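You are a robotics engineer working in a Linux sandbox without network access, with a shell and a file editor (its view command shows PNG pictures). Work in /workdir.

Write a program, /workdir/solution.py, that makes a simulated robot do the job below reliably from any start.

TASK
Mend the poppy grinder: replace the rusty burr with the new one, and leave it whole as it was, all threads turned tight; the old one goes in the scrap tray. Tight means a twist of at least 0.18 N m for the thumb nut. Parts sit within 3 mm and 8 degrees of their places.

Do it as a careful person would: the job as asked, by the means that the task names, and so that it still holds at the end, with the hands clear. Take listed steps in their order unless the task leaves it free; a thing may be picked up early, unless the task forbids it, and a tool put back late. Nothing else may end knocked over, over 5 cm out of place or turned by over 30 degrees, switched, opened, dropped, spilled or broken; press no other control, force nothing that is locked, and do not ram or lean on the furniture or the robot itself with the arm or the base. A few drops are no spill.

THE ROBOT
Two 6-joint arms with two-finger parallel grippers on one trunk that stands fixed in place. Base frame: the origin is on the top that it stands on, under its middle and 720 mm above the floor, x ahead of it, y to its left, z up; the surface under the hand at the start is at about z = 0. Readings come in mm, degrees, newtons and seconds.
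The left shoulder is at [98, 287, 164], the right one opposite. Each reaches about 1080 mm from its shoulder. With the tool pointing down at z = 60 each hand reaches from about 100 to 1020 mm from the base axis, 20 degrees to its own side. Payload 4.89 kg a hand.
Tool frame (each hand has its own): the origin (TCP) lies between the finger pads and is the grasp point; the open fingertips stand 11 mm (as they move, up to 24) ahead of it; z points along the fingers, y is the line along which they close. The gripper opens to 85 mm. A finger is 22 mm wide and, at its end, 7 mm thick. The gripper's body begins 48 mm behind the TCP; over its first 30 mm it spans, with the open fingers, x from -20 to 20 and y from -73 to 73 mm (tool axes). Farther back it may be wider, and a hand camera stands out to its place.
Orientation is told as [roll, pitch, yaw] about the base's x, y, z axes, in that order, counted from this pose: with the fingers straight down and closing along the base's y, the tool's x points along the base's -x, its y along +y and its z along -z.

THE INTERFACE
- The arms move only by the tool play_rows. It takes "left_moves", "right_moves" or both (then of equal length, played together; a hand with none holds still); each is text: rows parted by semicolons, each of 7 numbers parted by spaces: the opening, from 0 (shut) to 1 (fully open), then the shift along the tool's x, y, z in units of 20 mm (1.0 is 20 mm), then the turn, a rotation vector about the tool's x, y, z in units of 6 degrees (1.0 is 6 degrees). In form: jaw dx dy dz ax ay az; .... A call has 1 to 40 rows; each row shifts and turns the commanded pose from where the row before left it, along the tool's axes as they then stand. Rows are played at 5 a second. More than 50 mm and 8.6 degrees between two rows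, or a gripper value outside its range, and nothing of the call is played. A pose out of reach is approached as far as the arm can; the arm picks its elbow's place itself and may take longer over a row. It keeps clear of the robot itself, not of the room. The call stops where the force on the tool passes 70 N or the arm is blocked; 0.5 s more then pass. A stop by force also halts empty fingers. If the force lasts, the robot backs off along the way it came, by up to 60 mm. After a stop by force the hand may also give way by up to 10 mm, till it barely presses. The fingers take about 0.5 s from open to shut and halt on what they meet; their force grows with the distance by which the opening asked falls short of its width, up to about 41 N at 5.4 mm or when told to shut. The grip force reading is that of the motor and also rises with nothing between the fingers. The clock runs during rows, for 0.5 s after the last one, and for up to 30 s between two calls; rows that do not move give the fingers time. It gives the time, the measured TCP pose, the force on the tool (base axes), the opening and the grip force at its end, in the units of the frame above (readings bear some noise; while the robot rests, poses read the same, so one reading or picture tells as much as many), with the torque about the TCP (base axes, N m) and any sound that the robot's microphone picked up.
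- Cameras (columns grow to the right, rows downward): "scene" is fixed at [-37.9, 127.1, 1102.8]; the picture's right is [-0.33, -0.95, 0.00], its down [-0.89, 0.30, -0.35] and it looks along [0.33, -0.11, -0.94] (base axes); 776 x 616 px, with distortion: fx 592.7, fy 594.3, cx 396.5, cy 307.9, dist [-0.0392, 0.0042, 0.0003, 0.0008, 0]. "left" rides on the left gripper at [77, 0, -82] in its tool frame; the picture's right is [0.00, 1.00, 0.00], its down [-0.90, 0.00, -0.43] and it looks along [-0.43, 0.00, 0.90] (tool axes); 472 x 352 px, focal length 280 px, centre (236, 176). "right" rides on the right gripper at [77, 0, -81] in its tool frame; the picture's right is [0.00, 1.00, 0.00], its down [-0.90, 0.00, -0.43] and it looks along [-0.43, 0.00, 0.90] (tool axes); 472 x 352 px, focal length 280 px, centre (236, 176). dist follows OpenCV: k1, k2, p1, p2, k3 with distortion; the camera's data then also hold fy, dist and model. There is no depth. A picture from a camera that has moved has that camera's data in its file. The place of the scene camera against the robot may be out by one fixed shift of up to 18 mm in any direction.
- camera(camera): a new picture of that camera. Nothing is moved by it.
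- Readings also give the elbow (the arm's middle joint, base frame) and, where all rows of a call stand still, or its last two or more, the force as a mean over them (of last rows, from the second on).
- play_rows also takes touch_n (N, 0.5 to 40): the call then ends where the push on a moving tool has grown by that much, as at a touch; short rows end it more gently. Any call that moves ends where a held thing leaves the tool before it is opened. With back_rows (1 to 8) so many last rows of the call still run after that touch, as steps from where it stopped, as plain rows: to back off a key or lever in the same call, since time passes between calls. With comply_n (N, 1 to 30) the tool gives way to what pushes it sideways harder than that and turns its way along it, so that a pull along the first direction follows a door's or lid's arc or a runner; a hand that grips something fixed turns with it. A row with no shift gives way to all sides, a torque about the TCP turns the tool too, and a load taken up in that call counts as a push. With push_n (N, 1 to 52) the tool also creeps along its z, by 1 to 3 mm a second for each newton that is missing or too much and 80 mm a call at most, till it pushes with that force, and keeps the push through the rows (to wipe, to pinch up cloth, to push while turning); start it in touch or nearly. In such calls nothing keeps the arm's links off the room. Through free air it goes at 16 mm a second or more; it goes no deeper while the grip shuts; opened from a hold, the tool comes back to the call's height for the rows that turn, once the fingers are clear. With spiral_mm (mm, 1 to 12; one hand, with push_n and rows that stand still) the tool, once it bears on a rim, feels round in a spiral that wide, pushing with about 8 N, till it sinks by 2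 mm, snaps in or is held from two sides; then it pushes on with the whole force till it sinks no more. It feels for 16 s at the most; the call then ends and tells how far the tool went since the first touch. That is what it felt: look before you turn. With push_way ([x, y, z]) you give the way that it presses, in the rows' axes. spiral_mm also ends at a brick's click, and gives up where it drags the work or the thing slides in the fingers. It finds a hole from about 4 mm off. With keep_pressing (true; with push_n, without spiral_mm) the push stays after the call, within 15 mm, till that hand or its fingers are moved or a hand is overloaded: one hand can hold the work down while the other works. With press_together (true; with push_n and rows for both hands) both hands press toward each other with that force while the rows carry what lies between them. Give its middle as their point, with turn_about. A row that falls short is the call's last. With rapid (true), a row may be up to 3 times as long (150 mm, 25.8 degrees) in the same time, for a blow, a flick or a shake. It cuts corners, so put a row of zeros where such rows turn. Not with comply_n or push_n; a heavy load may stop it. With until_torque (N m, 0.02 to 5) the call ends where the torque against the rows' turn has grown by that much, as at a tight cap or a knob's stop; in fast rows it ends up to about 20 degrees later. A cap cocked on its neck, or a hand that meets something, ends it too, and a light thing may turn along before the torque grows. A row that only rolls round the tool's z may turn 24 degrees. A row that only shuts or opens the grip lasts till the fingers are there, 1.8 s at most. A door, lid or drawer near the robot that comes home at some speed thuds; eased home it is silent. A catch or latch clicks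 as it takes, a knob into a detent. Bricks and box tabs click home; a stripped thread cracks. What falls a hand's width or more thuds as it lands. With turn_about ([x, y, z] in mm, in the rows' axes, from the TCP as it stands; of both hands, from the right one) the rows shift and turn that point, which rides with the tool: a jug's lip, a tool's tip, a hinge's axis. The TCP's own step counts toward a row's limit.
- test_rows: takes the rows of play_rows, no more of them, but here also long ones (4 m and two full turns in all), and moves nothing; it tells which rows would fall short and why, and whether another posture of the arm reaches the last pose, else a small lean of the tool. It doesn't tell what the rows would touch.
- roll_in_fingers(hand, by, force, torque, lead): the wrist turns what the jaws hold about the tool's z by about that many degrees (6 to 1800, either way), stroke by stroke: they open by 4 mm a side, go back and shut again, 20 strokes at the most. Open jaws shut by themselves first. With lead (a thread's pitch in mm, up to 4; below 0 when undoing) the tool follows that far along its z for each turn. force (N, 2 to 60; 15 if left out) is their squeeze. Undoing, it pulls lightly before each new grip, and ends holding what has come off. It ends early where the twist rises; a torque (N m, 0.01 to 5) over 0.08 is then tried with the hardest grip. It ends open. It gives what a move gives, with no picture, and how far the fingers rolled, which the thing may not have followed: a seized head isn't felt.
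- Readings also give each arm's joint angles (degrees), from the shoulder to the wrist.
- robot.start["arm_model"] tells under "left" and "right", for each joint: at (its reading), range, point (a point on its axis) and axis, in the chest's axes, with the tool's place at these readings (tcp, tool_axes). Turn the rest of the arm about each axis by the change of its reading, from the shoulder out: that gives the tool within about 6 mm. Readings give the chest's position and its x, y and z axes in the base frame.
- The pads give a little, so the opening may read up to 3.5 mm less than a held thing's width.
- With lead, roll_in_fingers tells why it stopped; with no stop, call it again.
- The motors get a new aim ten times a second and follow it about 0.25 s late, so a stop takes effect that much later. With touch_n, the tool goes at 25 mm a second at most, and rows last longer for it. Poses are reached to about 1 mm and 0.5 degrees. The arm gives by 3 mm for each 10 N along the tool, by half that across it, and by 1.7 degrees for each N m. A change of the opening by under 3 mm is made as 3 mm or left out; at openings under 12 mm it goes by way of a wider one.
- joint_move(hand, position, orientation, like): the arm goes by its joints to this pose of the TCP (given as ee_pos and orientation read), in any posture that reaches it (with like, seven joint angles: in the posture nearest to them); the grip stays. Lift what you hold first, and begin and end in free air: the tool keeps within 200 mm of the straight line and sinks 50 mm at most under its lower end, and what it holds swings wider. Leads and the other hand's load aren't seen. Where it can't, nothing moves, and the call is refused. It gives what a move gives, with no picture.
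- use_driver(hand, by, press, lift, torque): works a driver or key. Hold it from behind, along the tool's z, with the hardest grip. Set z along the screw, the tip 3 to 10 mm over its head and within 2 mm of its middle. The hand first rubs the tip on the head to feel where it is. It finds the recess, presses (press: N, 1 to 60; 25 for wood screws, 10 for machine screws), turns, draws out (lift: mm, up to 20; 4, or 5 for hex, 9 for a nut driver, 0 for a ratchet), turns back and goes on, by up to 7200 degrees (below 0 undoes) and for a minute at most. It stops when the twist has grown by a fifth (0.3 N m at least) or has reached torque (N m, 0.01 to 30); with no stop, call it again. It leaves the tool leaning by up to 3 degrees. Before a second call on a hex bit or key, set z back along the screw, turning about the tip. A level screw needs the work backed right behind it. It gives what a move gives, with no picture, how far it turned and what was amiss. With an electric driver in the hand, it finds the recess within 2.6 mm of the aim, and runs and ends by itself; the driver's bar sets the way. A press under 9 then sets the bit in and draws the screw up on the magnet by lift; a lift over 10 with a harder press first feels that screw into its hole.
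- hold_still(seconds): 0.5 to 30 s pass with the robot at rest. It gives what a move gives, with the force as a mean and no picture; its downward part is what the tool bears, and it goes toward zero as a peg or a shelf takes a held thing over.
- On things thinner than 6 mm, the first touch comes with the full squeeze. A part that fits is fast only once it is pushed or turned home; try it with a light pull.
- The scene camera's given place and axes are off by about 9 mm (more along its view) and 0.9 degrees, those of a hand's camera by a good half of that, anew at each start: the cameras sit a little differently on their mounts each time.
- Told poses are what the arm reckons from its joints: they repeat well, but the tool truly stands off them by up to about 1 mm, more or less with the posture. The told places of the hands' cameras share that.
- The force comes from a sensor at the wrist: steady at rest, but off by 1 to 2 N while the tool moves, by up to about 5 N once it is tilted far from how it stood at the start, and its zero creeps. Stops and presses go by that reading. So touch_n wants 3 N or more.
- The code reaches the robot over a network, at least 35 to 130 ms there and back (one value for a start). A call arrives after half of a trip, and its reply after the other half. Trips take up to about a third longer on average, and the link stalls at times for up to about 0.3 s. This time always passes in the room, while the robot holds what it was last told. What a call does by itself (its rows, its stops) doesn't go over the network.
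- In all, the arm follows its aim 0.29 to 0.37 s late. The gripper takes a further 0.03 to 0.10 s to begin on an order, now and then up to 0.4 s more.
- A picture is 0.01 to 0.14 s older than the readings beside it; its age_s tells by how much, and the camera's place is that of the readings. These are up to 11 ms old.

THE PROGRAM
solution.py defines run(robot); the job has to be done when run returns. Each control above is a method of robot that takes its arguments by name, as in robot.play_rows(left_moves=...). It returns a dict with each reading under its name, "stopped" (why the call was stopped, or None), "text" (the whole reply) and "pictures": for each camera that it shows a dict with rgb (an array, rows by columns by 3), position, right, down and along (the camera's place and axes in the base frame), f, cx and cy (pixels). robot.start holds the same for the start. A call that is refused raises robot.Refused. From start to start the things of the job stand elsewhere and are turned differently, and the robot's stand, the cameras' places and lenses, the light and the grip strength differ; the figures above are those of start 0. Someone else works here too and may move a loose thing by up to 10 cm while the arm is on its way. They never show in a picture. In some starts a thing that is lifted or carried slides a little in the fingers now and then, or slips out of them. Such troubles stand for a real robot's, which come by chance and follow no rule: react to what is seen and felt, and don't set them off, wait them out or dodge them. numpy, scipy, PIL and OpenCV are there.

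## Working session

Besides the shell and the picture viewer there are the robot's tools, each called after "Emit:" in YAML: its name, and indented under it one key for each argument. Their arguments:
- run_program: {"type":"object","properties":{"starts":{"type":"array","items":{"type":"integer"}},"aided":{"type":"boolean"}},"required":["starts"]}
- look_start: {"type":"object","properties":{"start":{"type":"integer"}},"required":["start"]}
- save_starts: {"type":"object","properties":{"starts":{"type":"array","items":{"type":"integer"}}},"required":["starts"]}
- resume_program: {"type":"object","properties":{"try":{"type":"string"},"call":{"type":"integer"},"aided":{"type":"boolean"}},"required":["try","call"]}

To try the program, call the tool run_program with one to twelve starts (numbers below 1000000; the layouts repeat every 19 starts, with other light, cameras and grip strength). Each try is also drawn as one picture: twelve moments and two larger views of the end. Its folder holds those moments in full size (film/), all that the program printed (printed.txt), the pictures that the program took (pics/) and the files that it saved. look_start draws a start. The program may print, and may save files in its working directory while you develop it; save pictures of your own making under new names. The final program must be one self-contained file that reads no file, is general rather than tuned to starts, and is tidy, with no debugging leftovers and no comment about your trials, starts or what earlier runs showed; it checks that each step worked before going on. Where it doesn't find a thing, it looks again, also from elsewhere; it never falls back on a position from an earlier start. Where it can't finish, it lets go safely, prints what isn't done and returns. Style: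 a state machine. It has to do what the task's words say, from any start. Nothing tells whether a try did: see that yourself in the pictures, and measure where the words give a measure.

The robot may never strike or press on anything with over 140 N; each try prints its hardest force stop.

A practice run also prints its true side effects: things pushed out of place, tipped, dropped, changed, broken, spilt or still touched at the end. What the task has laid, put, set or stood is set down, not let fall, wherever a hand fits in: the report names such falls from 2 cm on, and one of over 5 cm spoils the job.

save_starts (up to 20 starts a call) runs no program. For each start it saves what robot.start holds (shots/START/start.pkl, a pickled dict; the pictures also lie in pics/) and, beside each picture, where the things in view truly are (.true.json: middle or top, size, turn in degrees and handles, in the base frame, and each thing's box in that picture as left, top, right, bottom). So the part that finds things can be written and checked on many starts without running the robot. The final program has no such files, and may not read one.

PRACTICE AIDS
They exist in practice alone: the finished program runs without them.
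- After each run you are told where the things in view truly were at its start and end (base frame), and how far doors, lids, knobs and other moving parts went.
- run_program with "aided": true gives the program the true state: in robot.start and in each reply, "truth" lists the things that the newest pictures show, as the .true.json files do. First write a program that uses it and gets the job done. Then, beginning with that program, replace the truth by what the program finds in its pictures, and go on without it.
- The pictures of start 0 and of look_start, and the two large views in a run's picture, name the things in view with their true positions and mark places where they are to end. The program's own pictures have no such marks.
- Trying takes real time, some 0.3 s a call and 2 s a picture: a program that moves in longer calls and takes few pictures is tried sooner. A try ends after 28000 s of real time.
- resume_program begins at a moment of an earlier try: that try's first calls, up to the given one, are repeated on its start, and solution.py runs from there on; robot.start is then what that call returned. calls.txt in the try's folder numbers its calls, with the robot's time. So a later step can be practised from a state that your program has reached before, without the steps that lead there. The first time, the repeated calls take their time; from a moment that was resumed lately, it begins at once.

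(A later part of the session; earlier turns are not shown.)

```bash
cd /workdir && cat src/20_shapes.py src/30_view.py src/35_search.py
```

```text
# --------------------------------------------------------------------------
# Shapes: convex pieces, with the edges and colours that show on them
# --------------------------------------------------------------------------

def circle(radius, z, x=0.0, sides=28, phase=0.0):
    a = np.radians(phase + np.arange(sides) * 360.0 / sides)
    return np.c_[x + radius * np.cos(a), radius * np.sin(a), np.full(sides, z)]


def hexagon(flats, z):
    return circle(flats / math.sqrt(3), z, sides=6, phase=30)


def rectangle(x0, x1, y0, y1, z, corner=0.0):
    points = []
    for k, (x, y) in enumerate([(x1 - corner, y1 - corner), (x0 + corner, y1 - corner),
                                (x0 + corner, y0 + corner), (x1 - corner, y0 + corner)]):
        for a in np.linspace(0, 90, 6 if corner else 1):
            points.append(vec(x, y, z) + corner * towards(90 * k + a))
    return np.array(points)


class Shape:
    """A thing's looks in its own frame; cue names a colour that it always shows."""

    def __init__(self, spacing, cue=None):
        self.spacing, self.cue = spacing, cue
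        self.hulls = []
        self.solids = []
        # One row an edge point: place, direction, the two faces' normals, crease?, weight.
        self.edges = np.zeros((0, 14))
        # Name of a colour -> rows of place, normal, weight.
        self.paint = {}

    @cached_property
    def corners(self):
        return np.vstack(self.hulls)

    @cached_property
    def middle(self):
        return (self.corners.min(0) + self.corners.max(0)) / 2

    @cached_property
    def size(self):
        return np.ptp(self.corners, axis=0).max()

    def _edge(self, a, b, face, other, crease, weight):
        length = np.linalg.norm(b - a)
        n = max(1, round(length / self.spacing))
        share = weight * length / n / self.spacing
        rows = [[*(a + (b - a) * (i + 0.5) / n), *unit(b - a), *face, *other, crease, share]
                for i in range(n)]
        if weight:
            self.edges = np.vstack([self.edges, rows])

    def piece(self, low, high, bottom=1.0, side=1.0, top=1.0, facets=False, creases=True,
              colour=None):
        """A convex piece between two outlines; the numbers weigh its edges."""
        n = len(low)
        walls = [unit(np.cross(low[(i + 1) % n] - low[i], high[i] - low[i])) for i in range(n)]
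        for i, wall in enumerate(walls):
            j = (i + 1) % n
            self._edge(low[i], low[j], wall, -EZ, creases, bottom)
            self._edge(high[i], high[j], wall, EZ, creases, top)
            self._edge(low[i], high[i], wall, walls[i - 1], facets, side)
            if colour and i % 2:
                self.spot(colour, (low[i] + low[j] + high[i] + high[j]) / 4, wall, 2 / n)
        normals = np.array(walls + [-EZ, EZ])
        self.solids.append((normals, np.sum(normals * np.vstack([low, low[0], high[0]]), 1)))
        self.hulls.append(np.vstack([low, high]))
        return self

    def line(self, outline, normal=EZ, weight=1.0):
        """A closed line drawn on a face, such as the mouth of a hole."""
        for a, b in zip(outline, np.roll(outline, -1, 0)):
            self._edge(a, b, normal, normal, True, weight)
        return self

    def spot(self, colour, points, normal=EZ, weight=1.0):
        points = np.atleast_2d(points)
        rows = [[*p, *normal, weight / len(points)] for p in points]
        self.paint[colour] = np.vstack([self.paint.get(colour, np.zeros((0, 7))), rows])
        return self

    def hides(self, points, eye):
        """Which of these points lie behind one of the pieces, seen from eye."""
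        hidden = np.zeros(len(points), bool)
        for normals, offsets in self.solids:
            outside = points @ normals.T - (offsets - 0.3)
            rate = (eye - points) @ normals.T
            t = -outside / np.where(np.abs(rate) < 1e-9, 1e-9, rate)
            enter = np.where(rate < 0, t, 0).max(1)
            leave = np.where(rate >= 0, t, 1).min(1)
            hidden |= leave > enter + 1e-3
        return hidden

    def visible_edges(self, eye):
        e = self.edges
        ray = eye - e[:, :3]
        first, second = np.sum(ray * e[:, 6:9], 1) > 0, np.sum(ray * e[:, 9:12], 1) > 0
        e = e[(first ^ second) | ((e[:, 12] > 0) & first & second)]
        return e[~self.hides(e[:, :3], eye)]

    def visible_paint(self, eye):
        for colour, rows in self.paint.items():
            ray = eye - rows[:, :3]
            facing = np.sum(ray * rows[:, 3:6], 1) / np.linalg.norm(ray, axis=1)
            keep = (facing > 0.25) & ~self.hides(rows[:, :3], eye)
            yield colour, rows[keep, :3], rows[keep, 6] * facing[keep]

    def resting(self, R):
        """The pose turned by R, with the middle over the origin and the lowest point at z = 0."""
        corners = self.corners @ R.T
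        return Pose(-at_height((corners.min(0) + corners.max(0)) / 2, corners[:, 2].min()), R)


# --------------------------------------------------------------------------
# Pictures and model fitting
# --------------------------------------------------------------------------

WAYS = 8


def ramp(x, zero, one):
    return np.clip((x - zero) / (one - zero), 0, 1)


def sample(image, u, v):
    return cv2.remap(image, u.astype(np.float32), v.astype(np.float32), cv2.INTER_LINEAR,
                     borderMode=cv2.BORDER_REPLICATE)


def pick(image, pixels):
    """The image's values at the nearest pixels."""
    u, v = np.clip(np.round(pixels), 0, np.array(image.shape[1::-1]) - 1).astype(int).T
    return image[v, u]


def colour_maps(rgb, free):
    """How much each pixel looks like each of the things' colours, 0 to 1."""
    r, g, b = np.log(cv2.GaussianBlur(rgb, (0, 0), 0.7) + 6).transpose(2, 0, 1)
    light = (r + g + b) / 3
    light -= np.median(light[free])
    violet = (r + b) / 2 - g
    grey = ramp(np.abs(r - b), 0.45, 0.3)
    red = ramp(r - g, 0.33, 0.45)
    closed = cv2.morphologyEx(light, cv2.MORPH_CLOSE, np.ones((21, 21), np.uint8))
    return {
        "blue": ramp(b - g, 0.08, 0.18) * ramp(b - r, 0.1, 0.2),
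        "red": red,
        "brass": ramp(g - b, 0.45, 0.7) * ramp(r - g, 0.45, 0.35),
        "black": np.maximum(ramp(light, -0.4, -0.9) * ramp(violet, -0.02, 0.03) * grey,
                            ramp(light, -1.4, -1.9) * (1 - red)),
        "steel": ramp(violet, 0.005, 0.03) * ramp(np.abs(r - b), 0.25, 0.15) * ramp(light, -1.5, -1.1),
        "hole": ramp(closed - light, 0.3, 0.8),
    }


def edge_maps(tone):
    """For each of the WAYS directions, how well an edge across it shows at each pixel."""
    gx = cv2.Sobel(tone, cv2.CV_32F, 1, 0, scale=0.125)
    gy = cv2.Sobel(tone, cv2.CV_32F, 0, 1, scale=0.125)
    xx, yy, xy = (gx * gx).mean(2), (gy * gy).mean(2), (gx * gy).mean(2)
    size, way = np.sqrt(xx + yy), 0.5 * np.arctan2(2 * xy, xx - yy)
    crest = size / (cv2.dilate(size, np.ones((3, 3), np.uint8)) + 1e-6)
    strength = size ** 2 / (size ** 2 + 0.022 ** 2) * crest ** 2
    return [strength * np.cos(way - k * np.pi / WAYS) ** 8 for k in range(WAYS)]


class Support(NamedTuple):
    """How well a picture bears a pose out, 0 to 1 each."""

    edges: float
    colour: float
    in_view: float

    @property
    def score(self):
        return 0.6 * self.edges + 0.4 * self.colour


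class Lens:
    """What is learnt about the hand camera: how it truly sits, and its colour cast."""

    def __init__(self):
        self.offset = Pose()
        self.gain = np.ones(3, np.float32)


class View:
    """A picture of the hand's camera. What lies behind the hulls in covers is left out."""

    def __init__(self, picture, hand, covers, lens, zoom=1.0):
        self.picture, self.hand, self.covers, self.lens = picture, hand, covers, lens
        self.rgb = cv2.resize(picture["rgb"], None, fx=zoom, fy=zoom, interpolation=cv2.INTER_AREA)
        self.f = picture["f"] * zoom
        self.centre = (np.array([picture["cx"], picture["cy"]]) + 0.5) * zoom - 0.5
        axes = np.column_stack([picture["right"], picture["down"], picture["along"]])
        self.told = Pose(picture["position"], Rotation.from_matrix(axes).as_matrix())
        self.tone = cv2.GaussianBlur(np.log(self.rgb.astype(np.float32) + 25), (0, 0), 0.7)
        self.free = np.zeros(self.rgb.shape[:2], np.uint8)
        self.free[2:-2, 2:-2] = 255
        for corners in covers:
            pixels = np.round(np.clip(self.project(corners), -5e3, 5e3)).astype(np.int32)
            cv2.fillConvexPoly(self.free, cv2.convexHull(pixels), 0)

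    @property
    def camera(self):
        return self.told @ self.lens.offset

    @cached_property
    def colours(self):
        return colour_maps(self.rgb.astype(np.float32) * self.lens.gain, self.free > 0)

    def without(self, covers, zoom=1.0):
        return View(self.picture, self.hand, [*self.covers, *covers], self.lens, zoom)

    def project(self, points):
        c = self.camera.inverse()(points)
        return self.centre + self.f * c[..., :2] / np.maximum(c[..., 2:], 1.0)

    def scale(self, point):
        """Pixels to the millimetre at this point."""
        return self.f / max(self.camera.inverse()(point)[2], 1.0)

    def shows(self, pixels):
        return pick(self.free, pixels) > 250

    def outline(self, shape, pose):
        """The shape's edges in this picture: points, pixels, normals there, weights."""
        edges = shape.visible_edges(pose.inverse()(self.camera.p))
        points = pose(edges[:, :3])
        pixels = self.project(points)
        along = self.project(points + edges[:, 3:6] @ pose.R.T) - pixels
        length = np.linalg.norm(along, axis=1) + 1e-9
        normals = along[:, ::-1] * [1, -1] / length[:, None]
        return points, pixels, normals, edges[:, 13] * length / self.scale(pose.p)

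    def nearest_edges(self, pixels, normals, reach):
        """Along each normal: the distance to the likeliest edge, and how clear it is."""
        steps = np.arange(-reach - 1.5, reach + 1.6, 0.5)
        line = pixels[:, None] + normals[:, None] * steps[:, None]
        aside = (normals[:, ::-1] * [1, -1])[:, None]
        rows = [sample(self.tone, *(line + k * aside).transpose(2, 0, 1)) for k in (-1, 0, 1)]
        profile = sum(rows) / 3
        across = np.sqrt(((profile[:, 2:] - profile[:, :-2]) ** 2).mean(2))
        lengthwise = np.sqrt(((rows[2] - rows[0])[:, 1:-1] ** 2).mean(2)) / 2
        left, middle, right = across[:, :-2], across[:, 1:-1], across[:, 2:]
        clear = middle ** 2 / (middle ** 2 + 0.025 ** 2 + 3 * lengthwise[:, 1:-1] ** 2)
        clear *= (middle >= left) & (middle > right)
        steps = steps[2:-2]
        best = np.argmax(clear * middle ** 0.25 * np.exp(-0.7 * (steps / reach) ** 2), 1)
        at = np.arange(len(best)), best
        bend = np.minimum(left[at] - 2 * middle[at] + right[at], -1e-9)
        nudge = np.clip(0.5 * (left[at] - right[at]) / bend, -1, 1)
        return steps[best] + 0.5 * nudge, clear[at]

    def misfit(self, shape, pose, reach):
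        """Edge points, how far each is off in pixels, its pixels per mm of shift, its weight."""
        points, pixels, normals, weights = self.outline(shape, pose)
        keep = self.shows(pixels)
        if not keep.any():
            return np.zeros((0, 3)), np.zeros(0), np.zeros((0, 3)), np.zeros(0)
        points, pixels, normals = points[keep], pixels[keep], normals[keep]
        off, clear = self.nearest_edges(pixels, normals, reach)
        camera = self.camera
        depth = camera.inverse()(points)[:, 2:]
        slope = np.c_[normals * self.f, -np.sum(normals * (pixels - self.centre), 1)] / depth
        return points, off, slope @ camera.R.T, weights[keep] * clear

    def support(self, shape, pose):
        _, pixels, normals, weights = self.outline(shape, pose)
        shown = weights * self.shows(pixels)
        if shown.sum() < 3:
            return Support(0.0, 0.0, 0.0)
        off, clear = self.nearest_edges(pixels, normals, 1.5)
        edges = shown @ (clear * np.exp(-0.5 * off ** 2)) / shown.sum()
        found = seen = 0.0
        for colour, points, shares in shape.visible_paint(pose.inverse()(self.camera.p)):
            spots = self.project(pose(points))
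            shares = shares * self.shows(spots)
            found, seen = found + shares @ pick(self.colours[colour], spots), seen + shares.sum()
        return Support(edges, found / seen if seen else 0.0, shown.sum() / weights.sum())


def solve_robustly(jacobian, off, weights, prior, drift, tolerance):
    """Least squares that ignores stray edges. prior: 1 / spread; drift: way come so far."""
    step = np.zeros(len(prior))
    for _ in range(4):
        w = weights / (1 + ((off - jacobian @ step) / tolerance) ** 2) ** 2
        step = np.linalg.solve((jacobian.T * w) @ jacobian + np.diag(prior ** 2),
                               (jacobian.T * w) @ off - prior ** 2 * drift)
    return step


def motion_jacobian(points, slope, frame):
    """Pixels per mm of shift and per degree of turn, along and about the frame's axes."""
    return np.c_[slope @ frame.R, np.radians(np.cross(points - frame.p, slope)) @ frame.R]


def nudged(pose, step):
    return pose @ Pose(step[:3], rotation(step[3:]))


def fit(shape, pose, views, spread, reaches=(4, 3, 2, 1.5)):
    """Move the pose onto the pictures' edges; spread bounds shift and turn in its own axes."""
    prior, drift = 1 / np.array(spread, float), np.zeros(6)
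    for reach in reaches:
        points, off, slope, weights = map(
            np.concatenate, zip(*(view.misfit(shape, pose, reach) for view in views)))
        step = solve_robustly(motion_jacobian(points, slope, pose), off, weights, prior, drift,
                              0.6 * reach)
        pose, drift = nudged(pose, step), drift + step
    return pose


def calibrate(shape, pose, views, lens):
    """Fit a standing thing's pose and the camera's seat together to views from all round."""
    prior = 1 / np.array([50, 50, 0.05, 0.05, 0.05, 20, 5, 5, 8, 0.5, 0.5, 0.5])
    drift = np.zeros(12)
    for reach in (12, 10, 8, 6, 4, 3, 2, 2, 1.5):
        rows = []
        for view in views:
            points, off, slope, weights = view.misfit(shape, pose, reach)
            rows.append((np.c_[motion_jacobian(points, slope, pose),
                               -motion_jacobian(points, slope, view.camera)], off, weights))
        step = solve_robustly(*map(np.concatenate, zip(*rows)), prior, drift, 0.6 * reach)
        pose, lens.offset = nudged(pose, step[:6]), nudged(lens.offset, step[6:])
        drift += step
    return pose


class Scanner:
    """Slides a shape over a coarse copy of a view to find where it might be."""

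    UNSEEN = 0.15

    def __init__(self, view, middle, covers=()):
        self.view = view = view.without(covers, zoom=min(1.0, 0.85 / view.scale(middle)))
        edges = [cv2.GaussianBlur(cv2.dilate(image, np.ones((3, 3), np.uint8)), (0, 0), 0.8)
                 for image in edge_maps(view.tone)]
        self.busy = np.max(edges, 0) * (view.free > 0)
        self.layers = {colour: WAYS + k for k, colour in enumerate(view.colours)}
        self.maps = np.array(edges + [cv2.blur(image, (3, 3)) for image in view.colours.values()],
                             np.float32)
        self.maps[:, view.free == 0] = self.UNSEEN

    def scores(self, shape, pose, shifts):
        """The evidence of edges and colours for the pose, moved by each of the shifts."""
        view, camera = self.view, self.view.camera
        points, _, normals, weights = view.outline(shape, pose)
        ways = np.round(np.arctan2(normals[:, 1], normals[:, 0]) * WAYS / np.pi).astype(int) % WAYS
        every = slice(None, None, 1 + len(points) // 70)
        edges = [(points[every], ways[every], weights[every])]
        paint = [(pose(spots), np.full(len(spots), self.layers[colour]), shares)
                 for colour, spots, shares in shape.visible_paint(pose.inverse()(camera.p))]
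        _, height, width = self.maps.shape
        evidence = []
        for terms in (edges, paint):
            points, layers, weights = map(np.concatenate, zip(*terms))
            x, y, z = (camera.inverse()(points).T[:, None].astype(np.float32)
                       + (shifts @ camera.R).T[:, :, None].astype(np.float32))
            z = np.float32(view.f) / np.maximum(z, 1)
            u = np.clip(x * z + float(view.centre[0] + 0.5), 0, width - 1).astype(np.int32)
            v = np.clip(y * z + float(view.centre[1] + 0.5), 0, height - 1).astype(np.int32)
            evidence.append(self.maps[layers, v, u] @ weights / (weights.sum() + 1e-9))
        return Support(*evidence, 1.0).score

    def best(self, shape, poses, shifts, count):
        """For the count likeliest of the poses: the score and the pose at its best shift."""
        found = []
        for pose in poses:
            scores = self.scores(shape, pose, shifts)
            found.append((scores.max(), Pose(shifts[scores.argmax()]) @ pose))
        return sorted(found, key=lambda entry: -entry[0])[:count]

    def candidates(self, shape, rests, places, count):
        """The likeliest poses of the shape, resting in one of these ways on one of the places."""
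        view = self.view
        if len(places):
            span = 1 + round(shape.size * view.scale(places.mean(0)))
            pixels = view.project(places + 15 * EZ)
            keep = pick(cv2.blur(self.busy, (span, span)), pixels) > 0.08
            if shape.cue:
                cue = view.colours[shape.cue] * (view.free > 0)
                keep &= pick(cv2.blur(cue.astype(np.float32), (span, span)), pixels) > 0.012
            places = places[keep]
        if not len(places):
            return []
        size = 0.3 * np.linalg.norm(view.camera.p - places.mean(0))
        cells = np.floor((places - places.min(0)) / size) @ [1, 1000, 0]
        found = []
        for cell in np.unique(cells):
            group = places[cells == cell]
            middle = group.mean(0)
            found += self.best(shape, [Pose(middle) @ rest for rest in rests], group - middle, 3)
        return [pose for _, pose in sorted(found, key=lambda entry: -entry[0])[:count]]


def grid(middle, radius, step=2.5):
    """Points on a level grid, within the radius of the middle."""
    ticks = np.arange(-radius, radius + 0.1, step)
    x, y = (axis.ravel() for axis in np.meshgrid(ticks, ticks))
    return (np.c_[x, y, np.zeros(len(x))] + middle)[np.hypot(x, y) <= radius]
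```

```bash
cd /workdir && cat src/40_parts.py src/45_world.py src/55_plans.py
```

```text
# --------------------------------------------------------------------------
# The things of the job. Each one's origin is the middle of its underside;
# the grinder's is under its post, with x along the crank.
# --------------------------------------------------------------------------

BOARD = (-220, 220, -80, 230)
BOARD_TOP = 12.0
PLATE = (-74.7, 74.7, -69.5, 59.5)
PLATE_TOP = 25.6
POST_TOP = 112.0
PITCH = 1.25
TRAY = (-47, 47, -40, 40)
TRAY_FLOOR = 4.0


def grinder_shape():
    shape = Shape(4, "blue")
    shape.piece(rectangle(*PLATE, BOARD_TOP, 19.6), rectangle(*PLATE, PLATE_TOP, 19.6),
                creases=False)
    shape.piece(circle(34, PLATE_TOP), circle(34, 52), 0, 0, 0)
    shape.piece(circle(30, 52, sides=72), circle(52.3, 74.1, sides=72), 0, 0, 2)
    shape.piece(circle(4, 52, sides=8), circle(4, POST_TOP, sides=8), 0, 0, 0)
    return shape.spot("blue", [(x, y, PLATE_TOP) for x in (-64, 64) for y in (-58, -35, 25, 48)])


def whole_grinder_shape():
    shape = grinder_shape()
    shape.piece(circle(15.2, 77), circle(15.2, 89), 0, 0, 0)
    shape.piece(circle(16, 106), circle(16, 118), 0, 1, 3, creases=False)
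    shape.line(circle(4.5, 118, sides=12), weight=2)
    shape.piece(rectangle(0, 90, -7, 7, 80), rectangle(0, 90, -7, 7, 87), 0, 0, 0)
    shape.piece(circle(11.4, 94, 85.3), circle(11.4, 113, 85.3), 0, 0, 0)
    return shape.spot("red", circle(4, 114, 85.3, 3), weight=0.5)


def tray_shape():
    shape = Shape(4, "steel")
    shape.piece(*(rectangle(-49.5, 49.5, -42, 42, z, 11) for z in (0, 21)), 0, 0, 1)
    shape.line(rectangle(-47.5, 47.5, -40, 40, 21, 9))
    walls = [box((-50, 50), (38, 42), (0, 22)), box((46, 50), (-42, 42), (0, 22))]
    shape.hulls = [wall * [side, side, 1] for wall in walls for side in (-1, 1)]
    return shape.spot("steel", rectangle(-25, 25, -18, 18, 21, 12)[::2])


def ring_shape(radius, low, high, bore, colour):
    shape = Shape(2, colour).piece(circle(radius, low), circle(radius, high), colour=colour)
    for z, normal in ((high, EZ), (low, -EZ)):
        shape.line(circle(bore, z, sides=14), normal)
        shape.spot(colour, circle((radius + bore) / 2, z, sides=10), normal)
    shape.hulls.append(circle(radius - 1, 0))
    return shape


def crank_shape():
    shape = Shape(2.5, "red").piece(circle(15.2, 0), circle(15.2, 12))
    for z, normal in ((12, EZ), (0, -EZ)):
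        shape.line(hexagon(16.6, z), normal).spot("steel", circle(12.5, z, sides=8), normal, 0.3)
    shape.piece(*(rectangle(12, 80, -7, 7, z) for z in (3, 9.8)), 0.6, 0, 0.6, creases=False)
    knob = [circle(radius, z, 85.3, 16) for radius, z in ((11.4, 17), (11.4, 35.7), (9, 38))]
    shape.piece(knob[0], knob[1], top=0, creases=False, colour="red")
    shape.piece(knob[1], knob[2], bottom=0, creases=False)
    shape.hulls.append(circle(8, 0, 85.3, 8))
    return shape.spot("red", circle(5, 38, 85.3, 4))


def burr_shape(colour):
    shape = Shape(2, colour).piece(circle(21.6, 3.5), circle(13.8, 25.5), top=0, colour=colour)
    shape.piece(circle(11.8, 25.5), circle(11.8, 38.3), bottom=0.5, colour=colour)
    shape.piece(hexagon(16.1, 38.3), hexagon(16.1, 49.1), bottom=0.5, facets=True)
    for z, normal in ((49.1, EZ), (3.5, -EZ)):
        shape.line(circle(4.1, z, sides=14), normal, 2).spot("hole", circle(1, z, sides=3), normal)
        shape.spot(colour or "steel", circle(6.5, z, sides=6), normal, 0.5)
    shape.hulls.append(circle(21, 0))
    return shape


def mounted_burr_shape(colour):
    """What shows of a burr that sits on the post, down in the hopper."""
    shape = Shape(1.5).piece(circle(11.8, 25.5), circle(11.8, 38.3), bottom=0)
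    shape.piece(hexagon(16.1, 38.3), hexagon(16.1, 49.1), bottom=0.7, facets=True)
    shape.piece(circle(4.2, 49.1, sides=12), circle(4.2, 73, sides=12), 1, 0, 0)
    return shape.spot(colour or "steel", circle(6.5, 49.1, sides=8))


class Thing:
    """Something loose. It looks the same after a turn by period; 0 means round."""

    def __init__(self, name, shape, period):
        self.name, self.shape, self.period = name, shape, period
        self.pose = None        # None while it is held or lost
        self.last_place = None

    def middle(self, pose):
        return pose(self.shape.middle)

    def note(self, pose):
        self.pose, self.last_place = pose, self.middle(pose)

    def turned(self, R, period):
        """Its resting poses for R, turned about the vertical in fine enough steps."""
        step = min(20.0, 900 / self.shape.size)
        return [self.shape.resting(about_z(yaw) @ R) for yaw in np.arange(0, period or 1, step)]

    def upright(self):
        return self.turned(np.eye(3), self.period)

    def fallen(self):
        return []


class Part(Thing):
    """A part of the grinder.

    seat: its height on the post. grip, width: the height of the TCP over its
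    origin and the opening when it is held upright, with the hand turned by
    twist against it. handle, girth: where it is taken to be set upright.
    falls: the rotation vectors to the other ways in which it can lie.
    """

    def __init__(self, name, shape, period, seat, grip, width, twist, handle, girth, falls,
                 mounted_shape=None):
        super().__init__(name, shape, period)
        self.seat, self.grip, self.width, self.twist = seat, grip, width, twist
        self.handle, self.girth, self.falls = vec(*handle), girth, falls
        self.mounted_shape = mounted_shape or shape

    def fallen(self):
        return [rest for fall in self.falls for rest in self.turned(rotation(fall), 360)]


def burr(name, colour):
    return Part(name, burr_shape(colour), 60, seat=39, grip=63, width=16, twist=30,
                handle=(0, 0, 39.5), girth=23.5, falls=[EY * 105],
                mounted_shape=mounted_burr_shape(colour))


def crank():
    return Part("crank", crank_shape(), 360, seat=77, grip=25, width=30.5, twist=180,
                handle=(85.3, 0, 27), girth=22.5, falls=[EX * 90, EX * -90, EY * 163])


def collar():
    return Part("collar", ring_shape(12, 1.4, 12.6, 4.7, "brass"), 0, seat=89, grip=25.7, width=23,
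                twist=0, handle=(0, 0, 6.5), girth=23, falls=[EY * 90])


def thumb_nut():
    return Part("thumb nut", ring_shape(16, 3.9, 16.2, 4.4, "black"), 0, seat=102, grip=24.7, width=30.7,
                twist=0, handle=(0, 0, 8), girth=30.7, falls=[EY * 90])


# --------------------------------------------------------------------------
# What is known of the bench, and how things are found on it
# --------------------------------------------------------------------------

FREE, HELD = 8.0, 0.02      # spreads of a fit, in mm or degrees


class Sighting(NamedTuple):
    pose: Pose
    support: Support
    score: float


def sighting(shape, pose, views, handicap=0.0):
    support = Support(*np.mean([view.support(shape, pose) for view in views], 0))
    return Sighting(pose, support, support.score - 0.3 * max(0, 0.7 - support.in_view) - handicap)


def likeliest(sightings):
    return max(sightings, key=lambda found: found.score, default=None)


def credible(found):
    return (found is not None and found.score > 0.5 and found.support.edges > 0.4
            and found.support.in_view > 0.4)


def beyond(points, extent):
    """How far each point lies outside a rectangle; below 0 inside it."""
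    x, y = points[..., 0], points[..., 1]
    x0, x1, y0, y1 = extent
    return np.max([x0 - x, x - x1, y0 - y, y - y1], 0)


class Bench:
    def __init__(self):
        self.lens = Lens()
        self.body, self.whole = grinder_shape(), whole_grinder_shape()
        self.grinder = None
        self.tray = Thing("scrap tray", tray_shape(), 180)
        self.old_burr, self.new_burr = burr("rusty burr", "red"), burr("new burr", None)
        self.crank, self.collar, self.nut = crank(), collar(), thumb_nut()
        self.things = [self.tray, self.old_burr, self.new_burr, self.crank, self.collar, self.nut]
        self.bumps = []         # hulls round places where something unforeseen was touched

    def beyond_board(self, points):
        return beyond(self.grinder.inverse()(points), BOARD)

    def on_board(self, points, margin=0.0):
        return self.beyond_board(points) < -margin

    def in_tray(self, points, margin=0.0):
        return beyond(self.tray.pose.inverse()(points), TRAY) < -margin

    def is_scrapped(self):
        """Whether the rusty burr, as last seen, is down in the tray."""
        place = self.old_burr.last_place
        return bool(self.in_tray(place, 8)) and place[2] < self.tray.pose.p[2] + 38

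    def ground(self, points, thing):
        """The height of what the thing would stand on at each of these points."""
        if thing is self.tray:
            return np.where(self.on_board(points, -15), BOARD_TOP, 0.0)
        height = np.where(self.on_board(points), BOARD_TOP, 0.0)
        height = np.where(beyond(self.grinder.inverse()(points), PLATE) < 0, PLATE_TOP, height)
        if self.tray.pose is not None:
            height = np.where(self.in_tray(points), self.tray.pose.p[2] + TRAY_FLOOR, height)
        return height

    def hulls(self, but=()):
        """The corners of each convex piece that stands on the bench."""
        placed = [(thing.shape, thing.pose) for thing in self.things
                  if thing.pose is not None and thing not in but]
        placed.append((self.body, self.grinder))
        return [pose(hull) for shape, pose in placed for hull in shape.hulls]

    def spot_grinder(self, view, middle):
        rests = [standing((0, 0, 0), yaw) for yaw in range(0, 360, 8)]
        poses = Scanner(view, middle).candidates(self.whole, rests, grid(middle, 330, 3), 4)
        spread = [FREE, FREE, FREE, HELD, HELD, FREE]
        return likeliest(sighting(self.whole, fit(self.whole, pose, [view], spread), [view])
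                         for pose in poses)

    def learn_colour_cast(self, view):
        """Set the gains that make the board grey."""
        points = grid(self.grinder((0, 75, BOARD_TOP)), 200, 15)
        pixels = view.project(points[self.on_board(points, 10)])
        colour = np.median(pick(view.rgb, pixels[view.shows(pixels)]), 0)
        self.lens.gain = (colour.mean() / colour).astype(np.float32)

    def spot(self, thing, view, middle, radius):
        """The likeliest pose of a loose thing within the radius of the middle."""
        middle = at_height(middle, 0)
        others = [hull for hull in self.hulls(but=(thing, self.tray))
                  if apart(hull.mean(0), middle) > 30 or radius > 60]
        scanner = Scanner(view, middle + 25 * EZ, others)
        points = grid(middle, radius)
        points = points[self.on_board(points, -130)]
        places = points + self.ground(points, thing)[:, None] * EZ
        brink = points[self.on_board(points, -25) & ~self.on_board(points, 20)]
        tipped = [thing.shape.resting(self.grinder.R @ about_z(way) @ rotation(EY * tilt))
                  for way in range(0, 360, 90) for tilt in (22, 34) if thing.period <= 60]
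        found = []
        for rests, where, handicap in ((thing.upright(), places, 0.0), (tipped, brink, 0.03),
                                       (thing.fallen(), places, 0.05)):
            for pose in scanner.candidates(thing.shape, rests, where, 6):
                found.append(sighting(thing.shape, self.settle(thing, pose, [view]), [view], handicap))
            found = [entry for entry in found if not self.mistaken(thing, entry.pose, view)]
            if any(entry.support.edges > 0.6 and entry.score > 0.72 for entry in found):
                break
        return likeliest(found)

    def mistaken(self, thing, pose, view):
        """Whether what looks like the new burr is the rusty one."""
        pixels = view.project(pose(box((-5, 5), (-5, 5), (10, 20, 30))))
        return thing is self.new_burr and pick(view.colours["red"], pixels).mean() > 0.5

    def stands_flat(self, thing, pose):
        footing = 0.0 if thing is self.tray else 0.8
        ground = self.ground(pose(thing.shape.corners * [footing, footing, 0]), thing)
        return pose.tilt < 3 and np.ptp(ground) < 1 and abs(pose.p[2] - ground[0]) < 2.5

    def settle(self, thing, pose, views):
        """Fit a loose thing; one that stands flat keeps its height and stays upright."""
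        turn = FREE if thing.period else HELD
        if self.stands_flat(thing, pose):
            return fit(thing.shape, pose, views, [FREE, FREE, HELD, HELD, HELD, turn])
        return fit(thing.shape, pose, views, [3, 3, 3, 3, 3, turn])

    def refine(self, thing, pose, views):
        """The best fit of a loose thing to several views, from a pose that is nearly right."""
        starts = [pose]
        if pose.tilt < 12:
            ground = self.ground(pose.p, thing)
            starts.append(standing(at_height(pose.p, ground), pose.yaw))
        turns = (0, 15, 30, 45) if thing.period == 60 else (0,)
        poses = [self.settle(thing, start @ standing((0, 0, 0), turn), views)
                 for start in starts for turn in turns]
        return likeliest(sighting(thing.shape, pose, views, 0.0 if self.stands_flat(thing, pose) else 0.03)
                         for pose in poses)

    def spot_on_post(self, part, view, yaw):
        """The likeliest pose of a part that is threaded on the post, turned about so."""
        turns = {0: [0], 60: range(-30, 30, 12), 360: range(-40, 41, 5)}[part.period]
        droops = (0, 6) if part is self.crank else (0,)
        poses = [Pose(at_height(self.grinder.p, part.seat), about_z(yaw + turn) @ rotation(EY * droop))
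                 for turn in turns for droop in droops]
        shifts = np.arange(-1, POST_TOP + 2 - part.seat)[:, None] * EZ
        spread = [0.5, 0.5, 3, 0.7, 2 if part is self.crank else 0.7, FREE if part.period else HELD]
        shape = part.mounted_shape
        scanner = Scanner(view, poses[0].p)
        starts = scanner.best(shape, poses, shifts[1:3], 5) + scanner.best(shape, poses, shifts, 3)
        fits = [fit(shape, pose, [view], spread) for _, pose in starts]
        return likeliest(sighting(shape, pose, [view], 0.0 if pose.p[2] < part.seat + 4 else 0.08)
                         for pose in fits)

    @staticmethod
    def spot_in_hand(part, view, expected):
        """The likeliest pose of a held part, which may have slid or swung between the pads."""
        pinch = Pose((0, 0, -15))
        swings = [view.hand @ pinch @ Pose(R=rotation(EY * swing)) @ pinch.inverse() @ expected
                  for swing in range(-12, 13, 4)]
        slides = np.arange(-14, 10.1)[:, None] * EZ
        found = Scanner(view, swings[0].p).best(part.shape, swings, slides, 3)
        spread = [0.3, 0.3, 3, 0.8, 0.8, 1 if part.period else HELD]
        return likeliest(
            sighting(part.shape, fit(part.shape, start, [view], spread), [view], handicap)
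            for start, handicap in [(view.hand @ expected, 0.0)] + [(pose, 0.05) for _, pose in found])


# --------------------------------------------------------------------------
# Planning: where to look from, how to grip, where to put things down
# --------------------------------------------------------------------------

CLEARANCE = 20.0        # by so much the fingers open wider than what they take
PAD_DEPTH = 8.5         # how far behind the fingertips a fallen part is pinched


class Obstacles:
    """Convex pieces, taken as upright prisms."""

    def __init__(self, hulls):
        self.walls = [ConvexHull(hull[:, :2]).equations for hull in hulls]
        self.tops = np.array([hull[:, 2].max() for hull in hulls])

    def distances(self, points):
        return np.stack([(points[..., :2] @ walls[:, :2].T + walls[:, 2]).max(-1)
                         for walls in self.walls], -1)

    def room(self, points):
        """How far a cloud of points keeps from what stands beside it."""
        beside = points[..., 2:] < self.tops + 0.5
        return np.where(beside, self.distances(points), 200).min((-1, -2))

    def rise(self, points, margin):
        """How far the points have to rise to be over everything within the margin."""
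        return np.where(self.distances(points) < margin, self.tops - points[..., 2:], -200).max()


class Grasp(NamedTuple):
    """lean: the hand's, for setting the part down. ready: it can go where it belongs like this."""

    hand: Pose
    width: float
    lean: float = 0.0
    ready: bool = True
    cost: float = 0.0


def into_reach(arm, pose, pivot):
    """The pose, leaned outward about the pivot as far as it takes; None if that doesn't help."""
    hinge = np.cross(unit(at_height(pivot - arm.base, 0)), EZ)
    leaned = (Pose(pivot, rotation(hinge * lean)) @ Pose(-pivot) @ pose for lean in range(0, 31, 5))
    return next(filter(arm.reaches, leaned), None)


def viewpoint(arm, cloud, obstacles, place, height, yaw, ahead):
    """A pose with a free view of a place that lies so far ahead, turned as near to yaw as may be."""
    def merit(pose):
        sight = np.linspace(place + 12 * EZ, pose(CAMERA), 16)
        return min(obstacles.room(sight), 20) - 0.1 * abs(wrap(pose.yaw - yaw)) - pose.tilt

    poses = [standing(at_height(place, height) - ahead * towards(yaw + turn), yaw + turn)
             for turn in range(0, 360, 30)]
    poses = [raised(pose, max(0, obstacles.rise(pose(cloud), 10) + 10)) for pose in poses]
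    poses = [pose for pose in (into_reach(arm, pose, place) for pose in poses) if pose]
    return max(poses, key=merit, default=None)


def upright_grasps(part, pose):
    """Grasps from straight above of a part that stands on its underside."""
    level = standing(pose.p, pose.yaw)
    for turn in range(0, 360, min(part.period, 180) or 15):
        ready = part.period < 360 or turn == 0
        yield Grasp(level @ standing((0, 0, part.grip), part.twist + turn), part.width,
                    ready=ready, cost=0 if ready else 15)


def leaning_grasps(part, scrap):
    """Grasps by the handle, from which a swing about the line of closing sets the part upright."""
    pose = part.pose
    ways = range(0, 360, 30) if pose.tilt < 8 else heading(pose.axis) + np.array([0, 180])
    for way in ways:
        tilt = math.degrees(math.atan2(pose.axis @ towards(way), pose.axis[2]))
        for lean in range(-60, 61, 5 if pose.tilt >= 8 else 20):
            after = lean if scrap else lean - tilt
            if abs(after) <= 56:
                hand = Pose(pose(part.handle), about_z(way) @ rotation(EY * lean))
                hand = hand @ Pose((0, 0, fingertip(part.girth) - PAD_DEPTH))
                yield Grasp(hand, part.girth, after, scrap, 20 + (lean ** 2 + 2 * after ** 2) / 300)


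def plan_grasp(arm, bench, part):
    """The best way to take a loose part."""
    grasps = list(leaning_grasps(part, scrap=part is bench.old_burr))
    if part.pose.tilt < 4:
        grasps += upright_grasps(part, part.pose)
    obstacles = Obstacles(bench.hulls(but=[part]))
    best, best_merit = None, -math.inf
    for grasp in sorted(grasps, key=lambda grasp: grasp.cost):
        if 12 - grasp.cost < best_merit:
            break
        points = grasp.hand(np.vstack([hand_points(round(grasp.width + extra))
                                       for extra in (0, CLEARANCE)]))
        sunk = max(0, np.max(bench.ground(points, part) + 0.8 - points[:, 2]))
        hand, points = raised(grasp.hand, sunk), points + sunk * EZ
        if sunk > 5.5 or not (arm.reaches(hand) and arm.reaches(raised(hand, 35))):
            continue
        room = obstacles.room(points)
        merit = (min(room, 12) - grasp.cost - sunk - 0.02 * abs(arm.twist(hand) - arm.twist(arm.aim))
                 - 0.03 * bench.beyond_board(points).max())
        if room > 2 and merit > best_merit:
            best, best_merit = grasp._replace(hand=hand), merit
    if best is None:
        raise Trouble(f"there is no way to grip the {part.name} where it lies")
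    return best


def landing(part, hold, lean, yaw, place):
    """The hand's pose in which the part that it holds rests with its middle over the place."""
    rest = part.shape.resting(about_z(yaw) @ rotation(EY * lean) @ hold.R)
    return Pose(place) @ rest @ hold.inverse()


def plan_parking(arm, bench, part, hold, grasp):
    """The hand's pose for setting a part down on a free spot, well inside the board."""
    obstacles = Obstacles(bench.hulls() + bench.bumps)
    spots = grid(bench.grinder((0, 80, BOARD_TOP)), 220, 12)
    spots = spots[bench.on_board(spots, 20)]
    pieces = np.array([hull.mean(0) for hull in part.shape.hulls])
    options = []
    for yaw in range(0, 360, 30):
        hand = landing(part, hold, grasp.lean, yaw, (0, 0, 0))
        points = (hand @ hold)(pieces) * [1, 1, 0] + spots[:, None]
        sideways = np.abs(bench.grinder.inverse()(points)[..., 0]).max(1)
        merits = (np.minimum(obstacles.room(points), 44) - 0.2 * sideways
                  - 0.7 * np.maximum(bench.beyond_board(points).max(1), -45)
                  - 0.02 * abs(arm.twist(Pose(spots.mean(0)) @ hand)))
        options += [(merits[k], Pose(spots[k]) @ hand) for k in np.argsort(-merits)[:120]]
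    cloud = hand_points(round(grasp.width + CLEARANCE))
    for _, hand in sorted(options, key=lambda option: -option[0]):
        regrasps = [grasp.hand for grasp in upright_grasps(part, hand @ hold) if grasp.ready]
        if (arm.reaches(raised(hand, 40)) and any(map(arm.reaches, regrasps))
                and obstacles.room(hand(np.vstack([cloud, hold(part.shape.corners)]))) > 10):
            return hand
    raise Stuck(f"there is no free spot for the {part.name}")


def plan_scrapping(arm, bench, hold, grasp, floor):
    """The hand's pose for setting the rusty burr down on this point of the tray's floor."""
    obstacles = Obstacles(bench.hulls())
    cloud = np.vstack([hand_points(round(grasp.width + CLEARANCE)), hold(bench.old_burr.shape.corners)])
    hands = (into_reach(arm, raised(landing(bench.old_burr, hold, grasp.lean, yaw, floor), 30), floor)
             for yaw in range(0, 360, 20))
    hands = [raised(hand, -30) for hand in hands if hand]
    if not hands:
        raise Stuck("the scrap tray is out of reach")
    return max(hands, key=lambda hand: min(obstacles.room(hand(cloud)), 12) - hand.tilt
               - 0.02 * abs(arm.twist(hand) - arm.twist(arm.aim)))
```

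```bash
cd /workdir && cat dev/wrap.py dev/build.sh; for s in 6 13 17; do echo "== $s"; cat runs/010_start$s/printed.txt | head -40; done
```

```text
# ---- dev wrapper ----
import pickle, time, traceback, builtins
LOG = open('log.txt', 'w')
def log(*a): builtins.print(*a, file=LOG, flush=True)
def print(*a): builtins.print(*a); log('!!', *a)
SHORT = {'thumb nut':'nut','thrust collar':'collar','poppy grinder crank':'crank','rusty burr':'old','new burr':'new','scrap tray':'tray'}
MINE = {'thumb nut':'nut','collar':'collar','crank':'crank','rusty burr':'old','new burr':'new','scrap tray':'tray'}
TRUTH, DEV = {}, dict(n=0, shots=0, state='')
def f1(v): return ' '.join('%.1f' % x for x in np.ravel(v))
class Proxy:
    def __init__(s, r): s._r = r; s.start = r.start; s.Refused = r.Refused
    def __getattr__(s, name):
        def call(**k):
            r = getattr(s._r, name)(**k); DEV['n'] += 1
            if name == 'camera':
                DEV['truth'] = r.get('truth')
                for t in r.get('truth') or []:
                    if t['name'] in SHORT and 'centre' in t:
                        n = SHORT[t['name']]; o = TRUTH.get(n); TRUTH[n] = t
                        if not o or np.abs(np.subtract(o['centre'], t['centre'])).max() > 1.5 or abs(o['tilt'] - t['tilt']) > 1 or (n == 'crank' and o['yaw'] != t['yaw']):
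                            log('        #', n, f1(t['centre']), 'yaw', t['yaw'], 'tilt', t['tilt'], t['foot_top_z'])
            else:
                h = 'left' if 'left_moves' in k else 'right'
                opt = ','.join('%s=%s' % (a, b) for a, b in k.items() if 'moves' not in a)
                rows = k.get(h + '_moves', '').count(';') + 1
                log('%3d %5.1f r%-2d' % (DEV['n'], r['t'], rows), f1(r[h+'_ee_pos']), '|', f1(r[h+'_orientation']), '| F', f1(r[h+'_wrist_force']), '| Tz', r[h+'_wrist_torque'][2], '| g', r[h+'_finger_gap'], opt, (r['stopped'] or '').split('): ')[-1][:40], r.get('sound', ''), r.get('the right tool went since the first touch', ''))
            return r
        return call
def _err(thing, pose):
    t = TRUTH.get(MINE[thing.name])
    if not t or pose is None: return ''
    return 'err ' + f1(thing.middle(pose) - t['centre']) + (' dyaw %.1f' % wrap(pose.yaw - t['yaw'], thing.period) if thing.period else '')
def _show(name):
    old = getattr(Bench, name)
    def new(self, thing, *a):
        t0 = time.process_time()
        found = old(thing, *a) if name == 'spot_in_hand' else old(self, thing, *a)
        if found is None: log('      ', name, thing.name, 'None')
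        else: log('      ', name, thing.name, f1(found.pose.p), 'yaw %.1f tilt %.1f' % (found.pose.yaw, found.pose.tilt), 's %.2f e %.2f c %.2f v %.2f' % (found.score, *found.support), _err(thing, found.pose), '%.1fs' % (time.process_time() - t0))
        return found
    setattr(Bench, name, new)
for _n in ('spot', 'refine', 'spot_on_post', 'spot_in_hand'): _show(_n)
_look = Worker.look
def _look2(self):
    v = _look(self); DEV['shots'] += 1; b = self.bench; P = lambda p: None if p is None else (p.p, p.R)
    pic = dict(v.picture); pic['rgb'] = cv2.imencode('.png', pic['rgb'])[1]
    pickle.dump(dict(pic=pic, hand=P(v.hand), gap=self.arm.gap, truth=DEV.get('truth'), state=DEV['state'], grinder=P(b.grinder), lens=(P(b.lens.offset), b.lens.gain), poses=[P(t.pose) for t in b.things], load=self.load and self.load.name, hold=P(self.hold)), open('v_%03d.pkl' % DEV['shots'], 'wb'))
    log('%3d   shot %d' % (DEV['n'], DEV['shots']))
    return v
Worker.look = _look2
def _state(name):
    old = getattr(Job, name)
    def new(self):
        DEV['state'] = name
        if name != 'choose': log('==', name, self.part.name if self.part else '')
        r = old(self)
        if name == 'survey': log('   grinder', f1(self.bench.grinder.p), '%.1f' % self.bench.grinder.yaw, 'crank %.1f' % self.crank_yaw, 'lens', f1(self.bench.lens.offset.p), f1(rotation_vector(self.bench.lens.offset.R)))
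        return r
    setattr(Job, name, new)
for _s in State:
    if _s is not State.END: _state(_s.name.lower())
def run(robot):
    try:
        job = Job(Proxy(robot)); DEV['job'] = job
        job.run()
    except Exception:
        log(traceback.format_exc()); raise
    finally:
        builtins.print('cpu %.0f' % time.process_time())
#!/bin/bash
# build.sh [extra dev files...]: without arguments the final program
cd /workdir; cat src/[0-9]*.py "$@" > solution.py; python3 -m py_compile solution.py && wc -l solution.py
== 6
The thumb nut is tightened to 0.27 N m.
INSPECT: the work doesn't pass
UNSCREW: stopped in row 16 (right hand): the held thing left the tool; the commanded pose is now the measured one
TAKE_OFF: the fingers met something on their way to the collar
TAKE_OFF: the fingers met something on their way to the crank
FETCH: the arm fell short of its aim
RECOVER: the arm fell short of its aim
RECOVER: the arm fell short of its aim
RECOVER: the arm fell short of its aim
RECOVER: the arm fell short of its aim
RECOVER: the arm fell short of its aim
RECOVER: the arm fell short of its aim
RECOVER: the arm fell short of its aim
RECOVER: the arm fell short of its aim
RECOVER: the arm fell short of its aim
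RECOVER: the arm fell short of its aim
RECOVER: the arm fell short of its aim
Not done: the crank is not in its place; the collar is not in its place; the thumb nut is not in its place; the thumb nut is not tightened.
cpu 28
== 13
The thumb nut is tightened to 0.31 N m.
INSPECT: the work doesn't pass
The thumb nut is tightened to 0.30 N m.
INSPECT: the work doesn't pass
RECOVER: the arm fell short of its aim
RECOVER: the arm fell short of its aim
RECOVER: the arm fell short of its aim
RECOVER: the arm fell short of its aim
RECOVER: the arm fell short of its aim
RECOVER: the arm fell short of its aim
RECOVER: the arm fell short of its aim
RECOVER: the arm fell short of its aim
RECOVER: the arm fell short of its aim
RECOVER: the arm fell short of its aim
RECOVER: the arm fell short of its aim
RECOVER: the arm fell short of its aim
RECOVER: the arm fell short of its aim
RECOVER: the arm fell short of its aim
Not done: the crank is not in its place.
cpu 15
== 17
PUT_ASIDE: stopped in row 13 (right hand): the held thing left the tool; the commanded pose is now the measured one
MOUNT: stopped in row 15 (right hand): the held thing left the tool; the commanded pose is now the measured one
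The thumb nut is tightened to 0.34 N m.
INSPECT: the arm fell short of its aim
RECOVER: the arm fell short of its aim
RECOVER: the arm fell short of its aim
RECOVER: the arm fell short of its aim
RECOVER: the arm fell short of its aim
RECOVER: the arm fell short of its aim
RECOVER: the arm fell short of its aim
RECOVER: the arm fell short of its aim
RECOVER: the arm fell short of its aim
RECOVER: the arm fell short of its aim
RECOVER: the arm fell short of its aim
RECOVER: the arm fell short of its aim
RECOVER: the arm fell short of its aim
RECOVER: the arm fell short of its aim
Not done: the last check.
cpu 12
```

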